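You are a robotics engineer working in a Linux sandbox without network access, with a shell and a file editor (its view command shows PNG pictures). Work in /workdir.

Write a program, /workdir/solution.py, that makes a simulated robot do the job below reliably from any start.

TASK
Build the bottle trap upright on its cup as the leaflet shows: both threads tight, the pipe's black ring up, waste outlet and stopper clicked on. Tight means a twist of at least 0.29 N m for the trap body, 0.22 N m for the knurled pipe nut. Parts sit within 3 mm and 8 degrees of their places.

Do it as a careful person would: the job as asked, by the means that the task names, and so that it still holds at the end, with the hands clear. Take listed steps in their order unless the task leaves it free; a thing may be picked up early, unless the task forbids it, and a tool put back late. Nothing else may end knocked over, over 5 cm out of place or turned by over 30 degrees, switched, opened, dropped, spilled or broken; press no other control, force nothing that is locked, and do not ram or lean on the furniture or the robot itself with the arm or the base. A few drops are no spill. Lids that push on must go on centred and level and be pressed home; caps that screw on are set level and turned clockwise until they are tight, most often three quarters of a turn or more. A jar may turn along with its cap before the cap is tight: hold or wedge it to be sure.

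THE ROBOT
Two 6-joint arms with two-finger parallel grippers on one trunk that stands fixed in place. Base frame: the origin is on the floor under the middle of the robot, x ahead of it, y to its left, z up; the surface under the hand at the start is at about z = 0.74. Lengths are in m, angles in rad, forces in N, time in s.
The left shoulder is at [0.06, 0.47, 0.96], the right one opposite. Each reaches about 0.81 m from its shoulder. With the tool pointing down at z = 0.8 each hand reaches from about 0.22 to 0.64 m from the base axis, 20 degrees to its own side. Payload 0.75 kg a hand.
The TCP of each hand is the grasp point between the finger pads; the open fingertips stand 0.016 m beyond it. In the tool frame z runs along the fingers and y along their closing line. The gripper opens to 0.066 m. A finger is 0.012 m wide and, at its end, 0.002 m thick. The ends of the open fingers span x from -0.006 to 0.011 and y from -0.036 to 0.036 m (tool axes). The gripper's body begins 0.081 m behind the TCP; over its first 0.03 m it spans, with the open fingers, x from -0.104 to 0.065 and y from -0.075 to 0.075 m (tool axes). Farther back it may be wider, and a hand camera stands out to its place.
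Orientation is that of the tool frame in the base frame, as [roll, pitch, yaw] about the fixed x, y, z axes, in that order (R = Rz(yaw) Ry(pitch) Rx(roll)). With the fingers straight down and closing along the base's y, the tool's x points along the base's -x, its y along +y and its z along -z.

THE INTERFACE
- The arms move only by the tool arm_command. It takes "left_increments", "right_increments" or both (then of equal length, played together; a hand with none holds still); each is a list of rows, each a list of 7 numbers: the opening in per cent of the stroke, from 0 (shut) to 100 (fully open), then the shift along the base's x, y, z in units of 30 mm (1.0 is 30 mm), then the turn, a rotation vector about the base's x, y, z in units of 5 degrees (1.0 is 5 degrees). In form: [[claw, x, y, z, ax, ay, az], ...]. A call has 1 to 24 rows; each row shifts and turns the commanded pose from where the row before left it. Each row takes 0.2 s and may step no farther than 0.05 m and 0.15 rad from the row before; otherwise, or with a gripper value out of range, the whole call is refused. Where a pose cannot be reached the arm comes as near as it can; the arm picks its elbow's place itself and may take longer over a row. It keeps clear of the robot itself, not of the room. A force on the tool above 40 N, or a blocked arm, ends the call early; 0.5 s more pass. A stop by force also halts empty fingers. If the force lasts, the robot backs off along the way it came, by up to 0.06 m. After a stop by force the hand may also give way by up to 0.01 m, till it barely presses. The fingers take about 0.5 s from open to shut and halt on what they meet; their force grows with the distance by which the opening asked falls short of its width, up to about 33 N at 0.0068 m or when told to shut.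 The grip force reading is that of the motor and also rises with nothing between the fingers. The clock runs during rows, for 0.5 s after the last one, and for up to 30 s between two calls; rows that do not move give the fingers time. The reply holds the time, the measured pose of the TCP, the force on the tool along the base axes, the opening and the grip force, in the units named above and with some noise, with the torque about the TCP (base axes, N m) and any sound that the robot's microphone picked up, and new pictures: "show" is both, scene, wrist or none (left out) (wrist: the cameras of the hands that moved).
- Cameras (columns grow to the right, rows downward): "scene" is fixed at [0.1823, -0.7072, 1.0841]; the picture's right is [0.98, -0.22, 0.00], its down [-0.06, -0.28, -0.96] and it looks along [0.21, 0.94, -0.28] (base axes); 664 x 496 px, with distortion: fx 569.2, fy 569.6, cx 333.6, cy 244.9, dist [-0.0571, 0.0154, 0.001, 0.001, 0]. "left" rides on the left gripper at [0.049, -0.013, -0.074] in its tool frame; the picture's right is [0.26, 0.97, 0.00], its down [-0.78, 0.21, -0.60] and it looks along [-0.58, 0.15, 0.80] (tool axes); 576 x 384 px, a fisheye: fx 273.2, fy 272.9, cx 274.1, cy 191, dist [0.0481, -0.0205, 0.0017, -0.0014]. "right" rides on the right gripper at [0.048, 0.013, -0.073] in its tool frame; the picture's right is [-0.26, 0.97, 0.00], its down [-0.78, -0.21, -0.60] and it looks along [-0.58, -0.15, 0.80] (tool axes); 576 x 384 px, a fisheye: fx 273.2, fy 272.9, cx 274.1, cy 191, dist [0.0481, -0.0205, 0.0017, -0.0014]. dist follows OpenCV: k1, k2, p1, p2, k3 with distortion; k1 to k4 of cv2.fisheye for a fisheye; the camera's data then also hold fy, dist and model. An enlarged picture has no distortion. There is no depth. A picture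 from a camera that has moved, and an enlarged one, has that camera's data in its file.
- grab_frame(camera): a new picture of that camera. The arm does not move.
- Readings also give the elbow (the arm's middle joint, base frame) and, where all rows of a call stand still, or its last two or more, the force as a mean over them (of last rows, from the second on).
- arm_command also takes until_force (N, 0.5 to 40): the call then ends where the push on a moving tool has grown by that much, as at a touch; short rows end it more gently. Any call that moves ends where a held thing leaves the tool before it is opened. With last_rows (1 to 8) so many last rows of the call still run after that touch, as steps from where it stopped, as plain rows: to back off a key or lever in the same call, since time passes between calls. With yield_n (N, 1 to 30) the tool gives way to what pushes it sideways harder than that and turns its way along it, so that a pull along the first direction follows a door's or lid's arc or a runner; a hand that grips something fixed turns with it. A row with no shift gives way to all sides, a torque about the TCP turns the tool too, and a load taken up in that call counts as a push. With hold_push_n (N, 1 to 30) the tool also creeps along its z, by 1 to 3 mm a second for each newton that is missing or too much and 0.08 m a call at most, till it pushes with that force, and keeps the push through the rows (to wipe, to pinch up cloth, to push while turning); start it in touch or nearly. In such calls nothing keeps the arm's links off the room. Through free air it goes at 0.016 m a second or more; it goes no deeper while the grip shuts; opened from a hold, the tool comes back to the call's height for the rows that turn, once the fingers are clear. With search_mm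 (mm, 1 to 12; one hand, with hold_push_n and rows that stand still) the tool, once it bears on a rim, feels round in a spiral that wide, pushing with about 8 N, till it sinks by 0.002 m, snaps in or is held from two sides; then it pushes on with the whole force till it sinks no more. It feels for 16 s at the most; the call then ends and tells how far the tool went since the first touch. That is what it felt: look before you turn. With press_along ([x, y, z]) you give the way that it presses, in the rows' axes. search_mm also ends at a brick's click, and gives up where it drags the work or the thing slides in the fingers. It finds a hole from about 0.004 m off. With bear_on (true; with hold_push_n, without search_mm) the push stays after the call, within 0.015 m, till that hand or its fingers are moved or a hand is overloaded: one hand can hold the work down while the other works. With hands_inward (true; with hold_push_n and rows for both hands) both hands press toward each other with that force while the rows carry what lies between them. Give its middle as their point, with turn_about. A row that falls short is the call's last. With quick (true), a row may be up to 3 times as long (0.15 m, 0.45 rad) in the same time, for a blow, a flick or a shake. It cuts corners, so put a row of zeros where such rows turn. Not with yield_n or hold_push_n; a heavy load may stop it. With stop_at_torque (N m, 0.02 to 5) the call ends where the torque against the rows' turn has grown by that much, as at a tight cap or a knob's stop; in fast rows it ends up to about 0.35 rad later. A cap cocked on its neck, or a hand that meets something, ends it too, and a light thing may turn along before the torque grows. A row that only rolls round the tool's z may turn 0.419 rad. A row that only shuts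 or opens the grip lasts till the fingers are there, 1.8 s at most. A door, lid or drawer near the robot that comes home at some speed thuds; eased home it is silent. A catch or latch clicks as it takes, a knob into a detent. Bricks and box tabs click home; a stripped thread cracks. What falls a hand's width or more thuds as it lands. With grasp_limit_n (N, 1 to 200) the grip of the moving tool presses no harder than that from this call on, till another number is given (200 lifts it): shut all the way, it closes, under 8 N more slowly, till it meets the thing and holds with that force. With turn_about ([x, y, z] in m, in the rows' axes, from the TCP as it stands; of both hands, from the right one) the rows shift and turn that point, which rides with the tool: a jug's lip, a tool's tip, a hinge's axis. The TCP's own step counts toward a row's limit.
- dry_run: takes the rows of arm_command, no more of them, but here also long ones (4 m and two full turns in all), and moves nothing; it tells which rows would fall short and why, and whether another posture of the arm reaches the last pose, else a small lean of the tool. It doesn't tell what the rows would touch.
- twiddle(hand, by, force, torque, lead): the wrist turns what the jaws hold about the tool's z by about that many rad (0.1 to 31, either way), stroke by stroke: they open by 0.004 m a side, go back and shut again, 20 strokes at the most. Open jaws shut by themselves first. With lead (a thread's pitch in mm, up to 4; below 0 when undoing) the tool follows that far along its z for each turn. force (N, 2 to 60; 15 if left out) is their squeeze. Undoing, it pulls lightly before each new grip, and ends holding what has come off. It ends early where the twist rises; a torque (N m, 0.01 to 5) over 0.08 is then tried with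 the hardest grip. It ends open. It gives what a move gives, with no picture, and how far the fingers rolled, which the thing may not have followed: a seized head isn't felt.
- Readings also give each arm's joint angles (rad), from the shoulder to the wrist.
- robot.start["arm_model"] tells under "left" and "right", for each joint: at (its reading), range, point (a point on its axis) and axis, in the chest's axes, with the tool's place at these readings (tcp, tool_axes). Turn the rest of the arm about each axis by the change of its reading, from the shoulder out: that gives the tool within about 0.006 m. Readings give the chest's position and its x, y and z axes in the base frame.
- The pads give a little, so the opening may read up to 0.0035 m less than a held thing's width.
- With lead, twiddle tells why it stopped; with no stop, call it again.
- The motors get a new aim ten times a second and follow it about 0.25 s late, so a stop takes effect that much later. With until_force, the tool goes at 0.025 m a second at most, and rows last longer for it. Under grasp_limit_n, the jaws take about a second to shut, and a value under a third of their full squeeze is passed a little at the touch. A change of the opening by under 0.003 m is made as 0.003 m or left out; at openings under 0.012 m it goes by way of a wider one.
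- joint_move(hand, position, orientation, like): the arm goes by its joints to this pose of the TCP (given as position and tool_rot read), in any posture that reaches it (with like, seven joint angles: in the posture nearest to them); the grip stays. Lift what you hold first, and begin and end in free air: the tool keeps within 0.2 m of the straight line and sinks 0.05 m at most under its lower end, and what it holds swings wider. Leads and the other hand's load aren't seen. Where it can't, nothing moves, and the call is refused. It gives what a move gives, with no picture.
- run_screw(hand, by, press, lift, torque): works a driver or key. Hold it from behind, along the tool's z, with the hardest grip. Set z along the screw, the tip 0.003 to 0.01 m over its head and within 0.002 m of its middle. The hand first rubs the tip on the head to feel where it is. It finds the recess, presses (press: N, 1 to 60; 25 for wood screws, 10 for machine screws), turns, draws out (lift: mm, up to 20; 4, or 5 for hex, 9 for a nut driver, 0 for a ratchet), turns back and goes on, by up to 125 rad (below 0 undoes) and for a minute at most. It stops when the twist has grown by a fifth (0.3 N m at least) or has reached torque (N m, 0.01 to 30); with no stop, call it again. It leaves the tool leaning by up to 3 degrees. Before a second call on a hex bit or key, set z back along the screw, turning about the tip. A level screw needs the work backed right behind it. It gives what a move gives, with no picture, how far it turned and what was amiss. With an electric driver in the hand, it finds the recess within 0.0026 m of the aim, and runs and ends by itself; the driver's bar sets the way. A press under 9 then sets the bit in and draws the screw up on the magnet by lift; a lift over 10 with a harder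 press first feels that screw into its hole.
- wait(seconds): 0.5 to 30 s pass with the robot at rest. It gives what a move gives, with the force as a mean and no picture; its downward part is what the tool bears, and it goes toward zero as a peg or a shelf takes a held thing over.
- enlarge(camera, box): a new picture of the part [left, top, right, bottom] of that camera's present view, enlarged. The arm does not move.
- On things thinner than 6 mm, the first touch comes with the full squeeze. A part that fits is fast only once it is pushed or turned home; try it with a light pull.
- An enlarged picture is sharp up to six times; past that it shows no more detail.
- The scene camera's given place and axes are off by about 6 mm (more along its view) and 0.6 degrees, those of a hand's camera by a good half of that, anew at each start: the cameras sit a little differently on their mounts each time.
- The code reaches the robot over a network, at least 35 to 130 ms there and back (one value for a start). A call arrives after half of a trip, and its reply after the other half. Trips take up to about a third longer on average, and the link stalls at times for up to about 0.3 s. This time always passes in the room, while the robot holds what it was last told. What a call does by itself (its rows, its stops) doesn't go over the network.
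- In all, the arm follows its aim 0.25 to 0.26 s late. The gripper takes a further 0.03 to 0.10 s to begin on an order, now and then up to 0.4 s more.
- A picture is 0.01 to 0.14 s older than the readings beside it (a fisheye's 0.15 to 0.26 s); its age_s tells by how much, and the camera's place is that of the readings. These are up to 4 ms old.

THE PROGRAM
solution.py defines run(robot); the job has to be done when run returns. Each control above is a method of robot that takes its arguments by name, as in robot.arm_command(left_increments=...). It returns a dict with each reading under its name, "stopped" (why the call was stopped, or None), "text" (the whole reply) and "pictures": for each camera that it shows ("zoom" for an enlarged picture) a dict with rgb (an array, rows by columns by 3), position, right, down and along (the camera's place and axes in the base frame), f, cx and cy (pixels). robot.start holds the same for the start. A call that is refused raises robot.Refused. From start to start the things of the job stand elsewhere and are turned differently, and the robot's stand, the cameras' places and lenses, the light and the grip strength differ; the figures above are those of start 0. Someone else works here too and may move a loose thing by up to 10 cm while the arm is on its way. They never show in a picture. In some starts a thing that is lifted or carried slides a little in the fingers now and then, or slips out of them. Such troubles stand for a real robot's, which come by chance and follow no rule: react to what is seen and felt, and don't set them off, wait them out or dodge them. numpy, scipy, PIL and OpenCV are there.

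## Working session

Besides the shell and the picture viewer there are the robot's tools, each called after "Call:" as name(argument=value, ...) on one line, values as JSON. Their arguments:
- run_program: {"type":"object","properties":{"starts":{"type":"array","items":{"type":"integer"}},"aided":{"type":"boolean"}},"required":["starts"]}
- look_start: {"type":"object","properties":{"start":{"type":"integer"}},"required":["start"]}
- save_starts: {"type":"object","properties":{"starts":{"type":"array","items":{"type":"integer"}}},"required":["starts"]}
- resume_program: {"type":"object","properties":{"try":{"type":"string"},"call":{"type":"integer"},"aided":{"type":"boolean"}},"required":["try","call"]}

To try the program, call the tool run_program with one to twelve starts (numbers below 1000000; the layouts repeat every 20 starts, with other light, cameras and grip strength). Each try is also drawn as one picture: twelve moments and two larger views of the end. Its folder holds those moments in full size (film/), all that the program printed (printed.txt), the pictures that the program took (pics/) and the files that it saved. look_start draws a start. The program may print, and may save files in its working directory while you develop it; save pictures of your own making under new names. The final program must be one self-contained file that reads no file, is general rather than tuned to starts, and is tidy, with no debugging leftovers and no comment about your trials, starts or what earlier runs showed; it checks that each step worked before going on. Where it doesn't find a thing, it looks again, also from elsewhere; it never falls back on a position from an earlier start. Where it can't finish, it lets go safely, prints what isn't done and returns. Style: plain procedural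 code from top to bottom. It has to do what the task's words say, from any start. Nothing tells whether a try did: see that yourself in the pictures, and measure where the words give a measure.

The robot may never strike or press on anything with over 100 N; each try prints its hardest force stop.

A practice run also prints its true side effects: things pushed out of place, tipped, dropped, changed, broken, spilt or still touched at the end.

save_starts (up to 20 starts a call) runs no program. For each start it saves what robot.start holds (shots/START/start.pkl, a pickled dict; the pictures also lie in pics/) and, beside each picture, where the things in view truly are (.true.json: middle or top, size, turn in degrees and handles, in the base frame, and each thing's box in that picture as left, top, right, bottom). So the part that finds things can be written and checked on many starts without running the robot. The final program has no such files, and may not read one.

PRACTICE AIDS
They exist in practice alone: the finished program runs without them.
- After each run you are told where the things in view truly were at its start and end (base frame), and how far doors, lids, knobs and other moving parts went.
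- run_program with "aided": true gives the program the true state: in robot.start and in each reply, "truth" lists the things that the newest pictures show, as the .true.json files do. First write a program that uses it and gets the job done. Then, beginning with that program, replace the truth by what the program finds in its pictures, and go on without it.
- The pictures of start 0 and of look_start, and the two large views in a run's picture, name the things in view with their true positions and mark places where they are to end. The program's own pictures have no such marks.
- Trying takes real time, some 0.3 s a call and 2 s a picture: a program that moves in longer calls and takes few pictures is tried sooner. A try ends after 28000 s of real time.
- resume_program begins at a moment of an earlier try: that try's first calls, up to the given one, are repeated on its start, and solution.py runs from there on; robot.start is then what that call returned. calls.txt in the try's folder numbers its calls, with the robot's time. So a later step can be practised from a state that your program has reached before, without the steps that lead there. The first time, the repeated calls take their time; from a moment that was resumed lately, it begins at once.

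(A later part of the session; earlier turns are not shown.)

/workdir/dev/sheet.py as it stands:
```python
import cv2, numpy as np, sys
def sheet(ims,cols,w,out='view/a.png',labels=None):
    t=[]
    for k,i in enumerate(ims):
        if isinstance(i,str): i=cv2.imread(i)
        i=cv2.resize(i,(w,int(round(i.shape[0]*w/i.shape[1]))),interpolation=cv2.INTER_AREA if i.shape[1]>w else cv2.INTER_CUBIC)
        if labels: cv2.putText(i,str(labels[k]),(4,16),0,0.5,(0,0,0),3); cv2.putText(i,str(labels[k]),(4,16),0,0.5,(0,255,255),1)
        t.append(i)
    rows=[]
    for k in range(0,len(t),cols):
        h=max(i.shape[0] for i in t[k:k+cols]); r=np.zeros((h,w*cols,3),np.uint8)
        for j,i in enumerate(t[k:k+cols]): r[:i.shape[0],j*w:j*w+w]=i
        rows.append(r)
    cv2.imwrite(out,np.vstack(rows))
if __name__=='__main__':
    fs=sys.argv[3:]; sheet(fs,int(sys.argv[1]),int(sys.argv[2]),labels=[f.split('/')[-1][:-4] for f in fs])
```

View /workdir/view/a1.png

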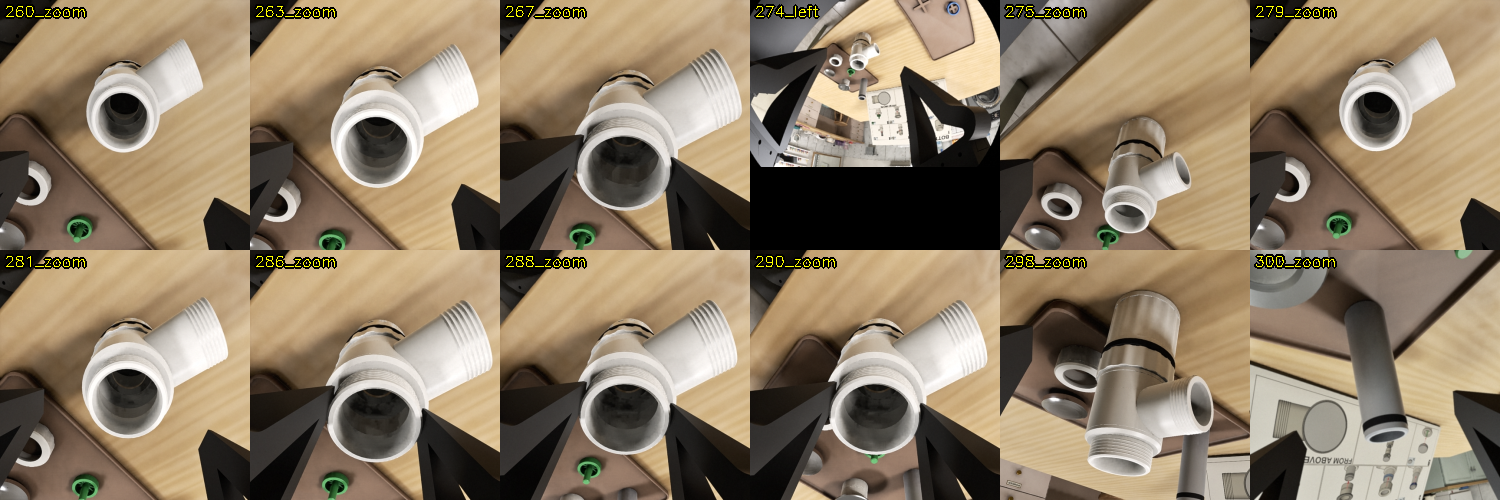

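View /workdir/runs/056_start117/film.png

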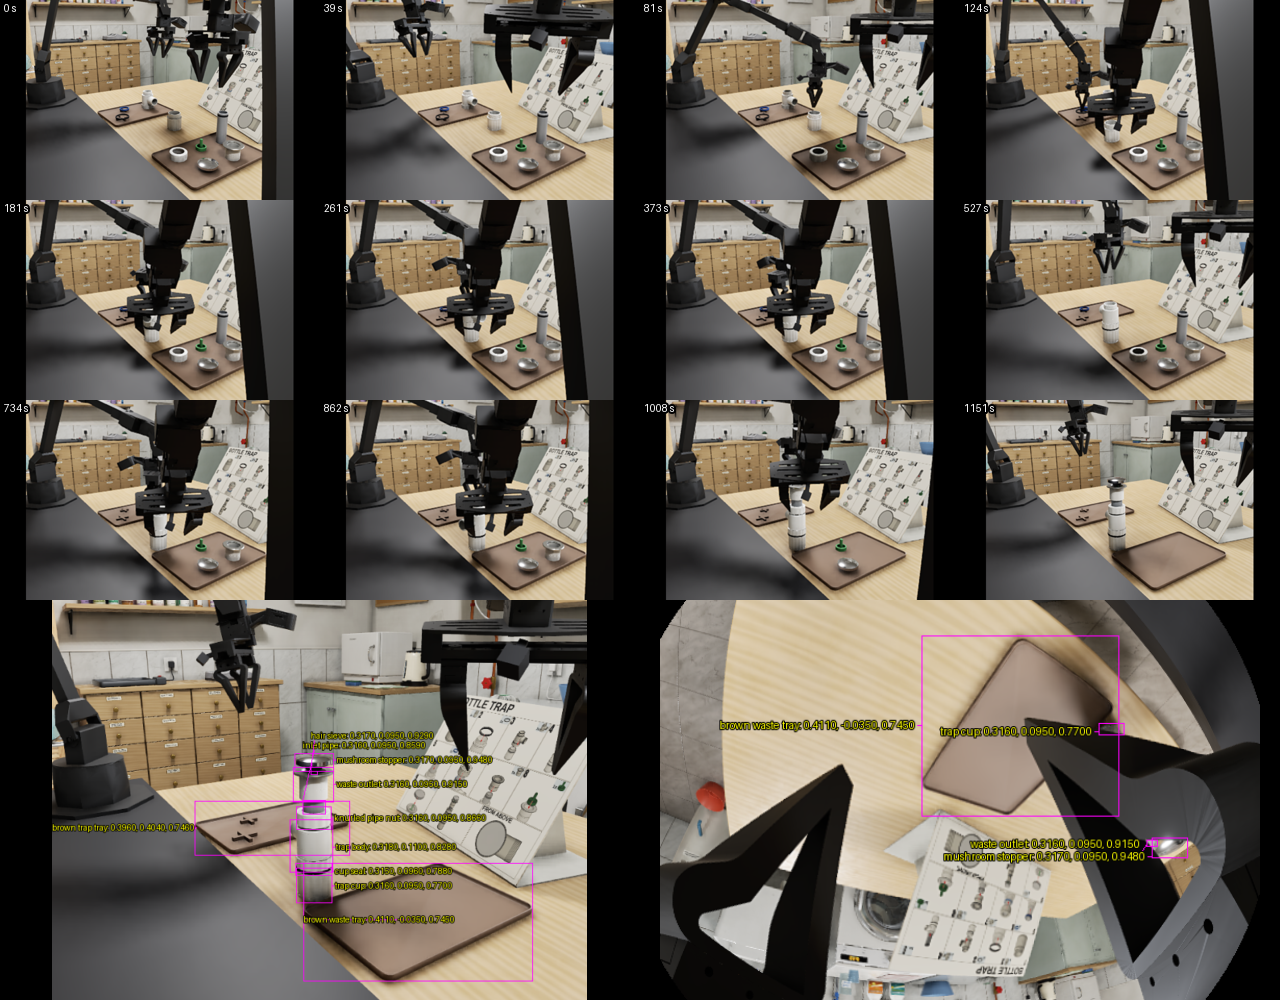

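```bash
cd /workdir && python3 - <<'E'
import sys,glob; sys.path.insert(0,'dev')
from sheet import sheet
import cv2,numpy as np,shutil
def frac(f,lo,hi):
    im=cv2.imread(f); h=cv2.cvtColor(im,cv2.COLOR_BGR2HSV); H,W=h.shape[:2]
    c=h[H//6:H*5//6+H//8,W//4:W*3//4]
    return ((c[...,0]>lo)&(c[...,0]<hi)&(c[...,1]>110)&(c[...,2]>40)).mean()
for part,(a,b) in enumerate([(109,115),(115,121)]):
    rows=[[],[],[]]
    for s in range(a,b):
        fs=sorted(glob.glob(f'runs/056_start{s}/pics/*_zoom.png'))
        blue=[f for f in fs if frac(f,98,125)>0.012]
        green=[f for f in fs if frac(f,50,85)>0.004]
        rows[0].append(blue[-1]); rows[1].append(green[-1]); rows[2].append(sorted(glob.glob(f'runs/056_start{s}/film/*.png'))[-1])
    ims=sum(rows,[])
    sheet(ims,6,300,labels=[f.split('/')[1][9:]+' '+f.split('/')[-1][:-4] for f in ims])
    shutil.copy('view/a.png',f'view/a{part+1}.png')
E
```

```text
(no output)
```

View /workdir/view/a1.png

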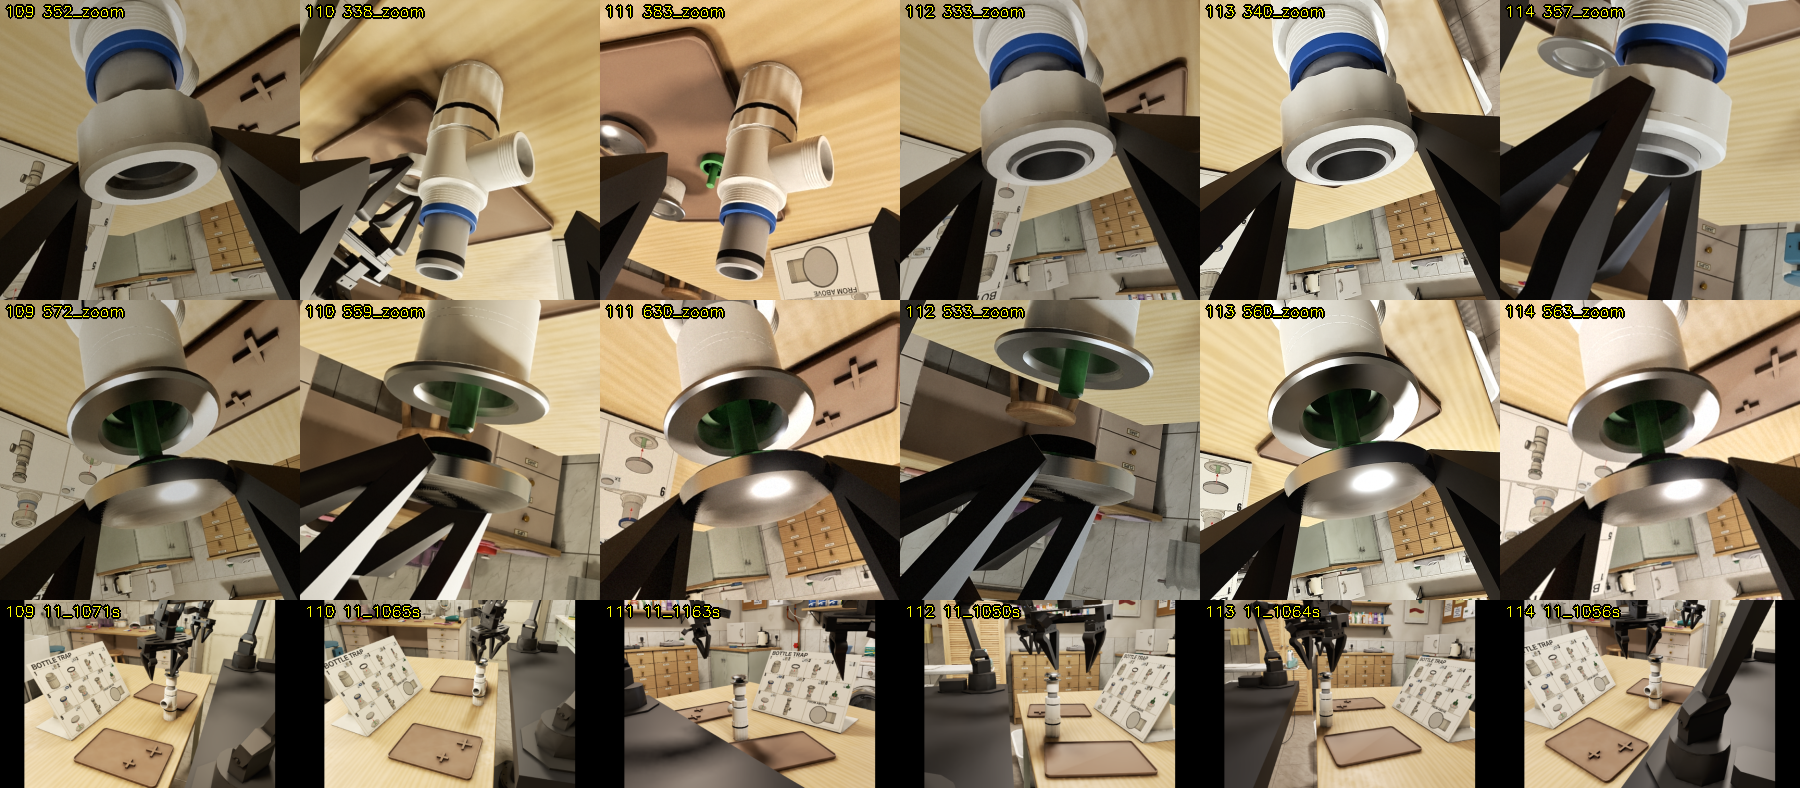

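View /workdir/view/a2.png

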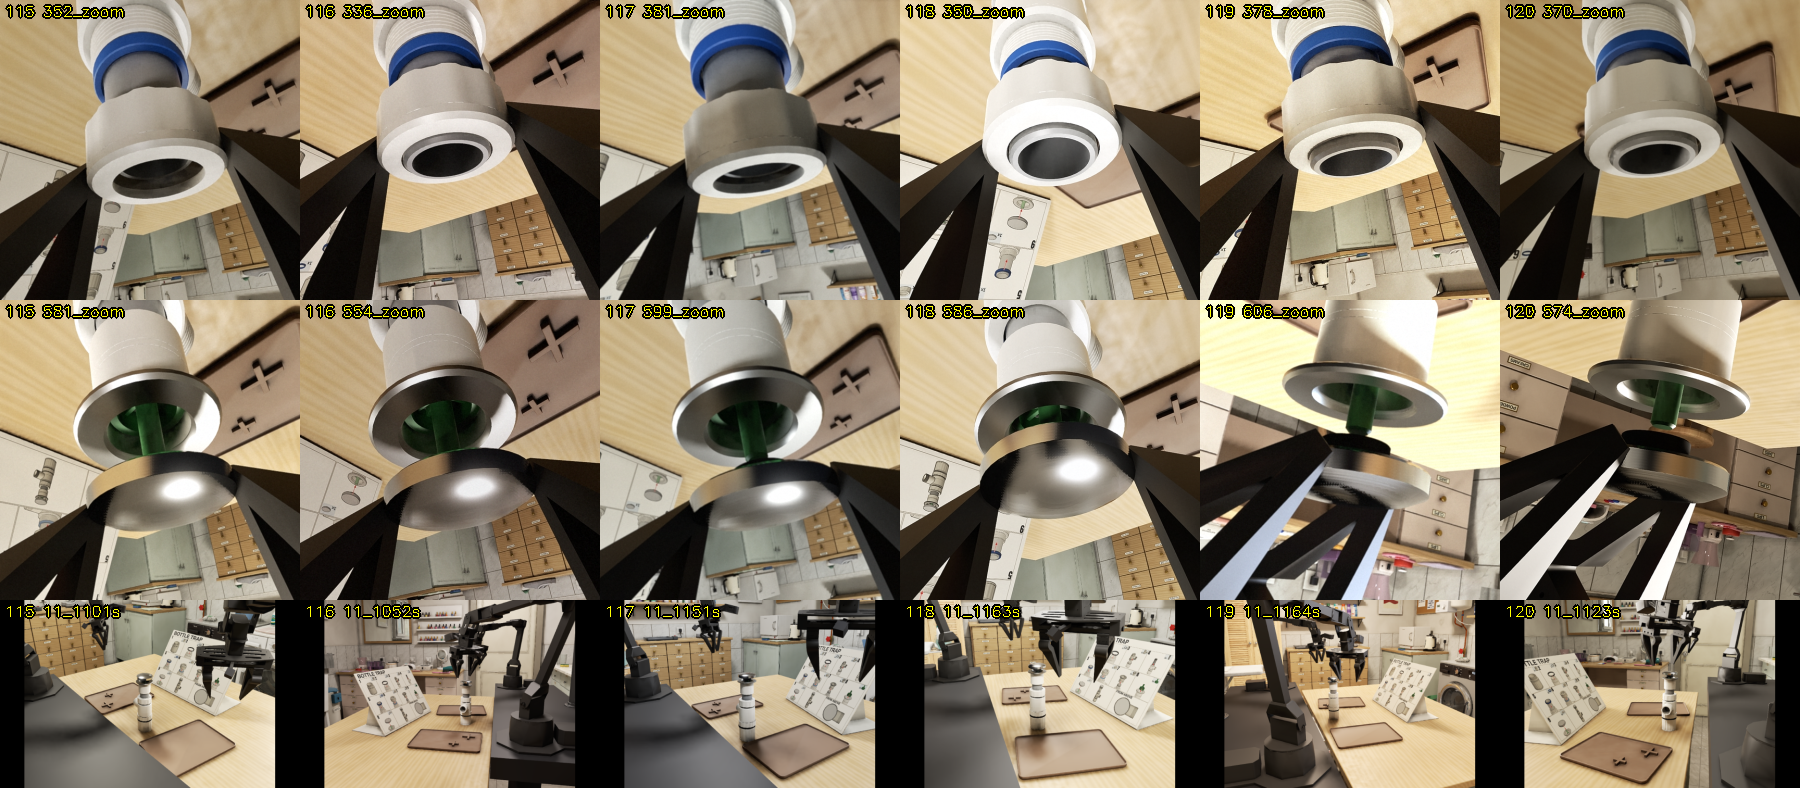

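```bash
cd /workdir && python3 - <<'E'
import sys,glob; sys.path.insert(0,'dev')
from sheet import sheet
import cv2,numpy as np
def frac(f,lo,hi):
    im=cv2.imread(f); h=cv2.cvtColor(im,cv2.COLOR_BGR2HSV); H,W=h.shape[:2]
    c=h[H//6:H*5//6+H//8,W//4:W*3//4]
    return ((c[...,0]>lo)&(c[...,0]<hi)&(c[...,1]>110)&(c[...,2]>40)).mean()
ims=[]
for s in range(109,121):
    fs=sorted(glob.glob(f'runs/056_start{s}/pics/*_zoom.png'))
    blue=[i for i,f in enumerate(fs) if frac(f,98,125)>0.012]
    # last run of consecutive blue pictures before the nut is fetched
    gaps=[k for k in range(1,len(blue)) if blue[k]-blue[k-1]>=5 and blue[k]>60]
    k=blue[gaps[-1]-1] if gaps else blue[-1]
    ims.append(fs[k])
sheet(ims,6,280,labels=[f.split('/')[1][9:]+' '+f.split('/')[-1][:-4] for f in ims])
E
md5sum solution.py; python3 -m py_compile solution.py && echo compiles; grep -n "open(\|pickle\|truth\|np.load\|imread\|imwrite" solution.py; grep -n "^import\|^from" solution.py
```

```text
5cc2603d1610582864b0eb40857aa4b2  solution.py
compiles
13:import contextlib
14:import itertools
15:import math
16:from collections import Counter
18:import cv2
19:import numpy as np
20:from scipy.spatial import ConvexHull
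21:from scipy.spatial.distance import cdist
22:from scipy.spatial.transform import Rotation
```

View /workdir/view/a.png

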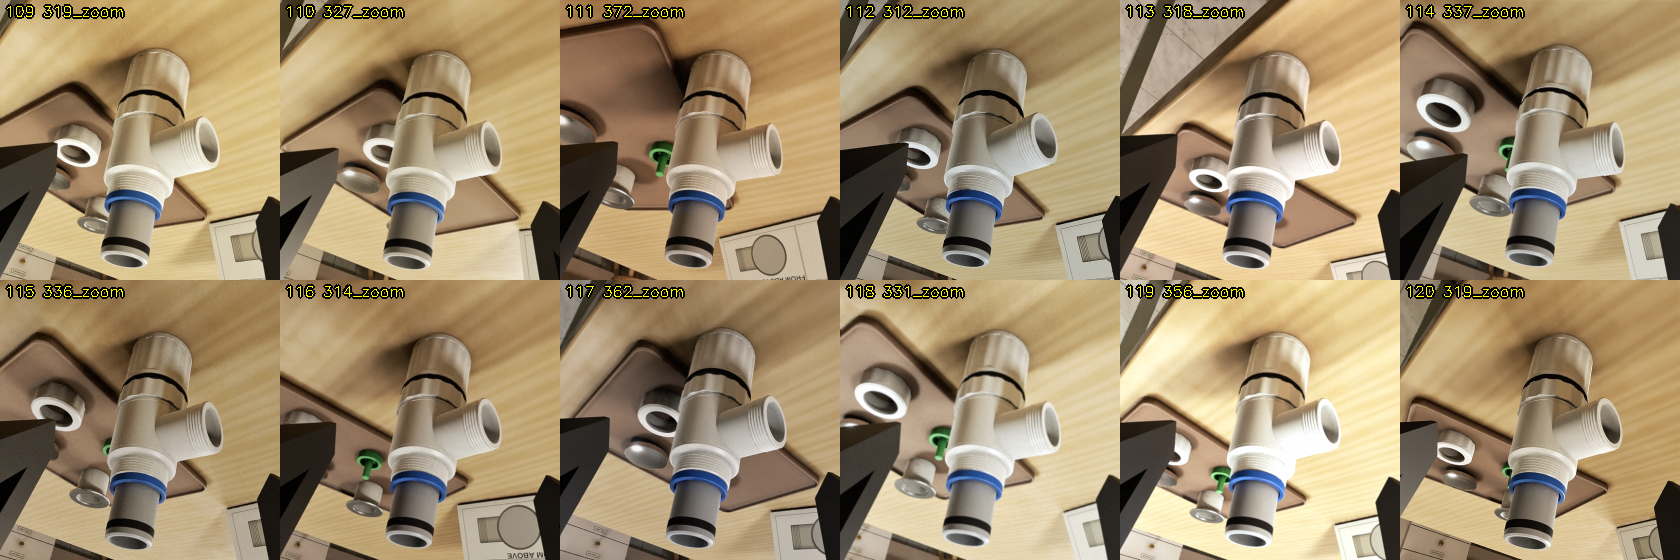

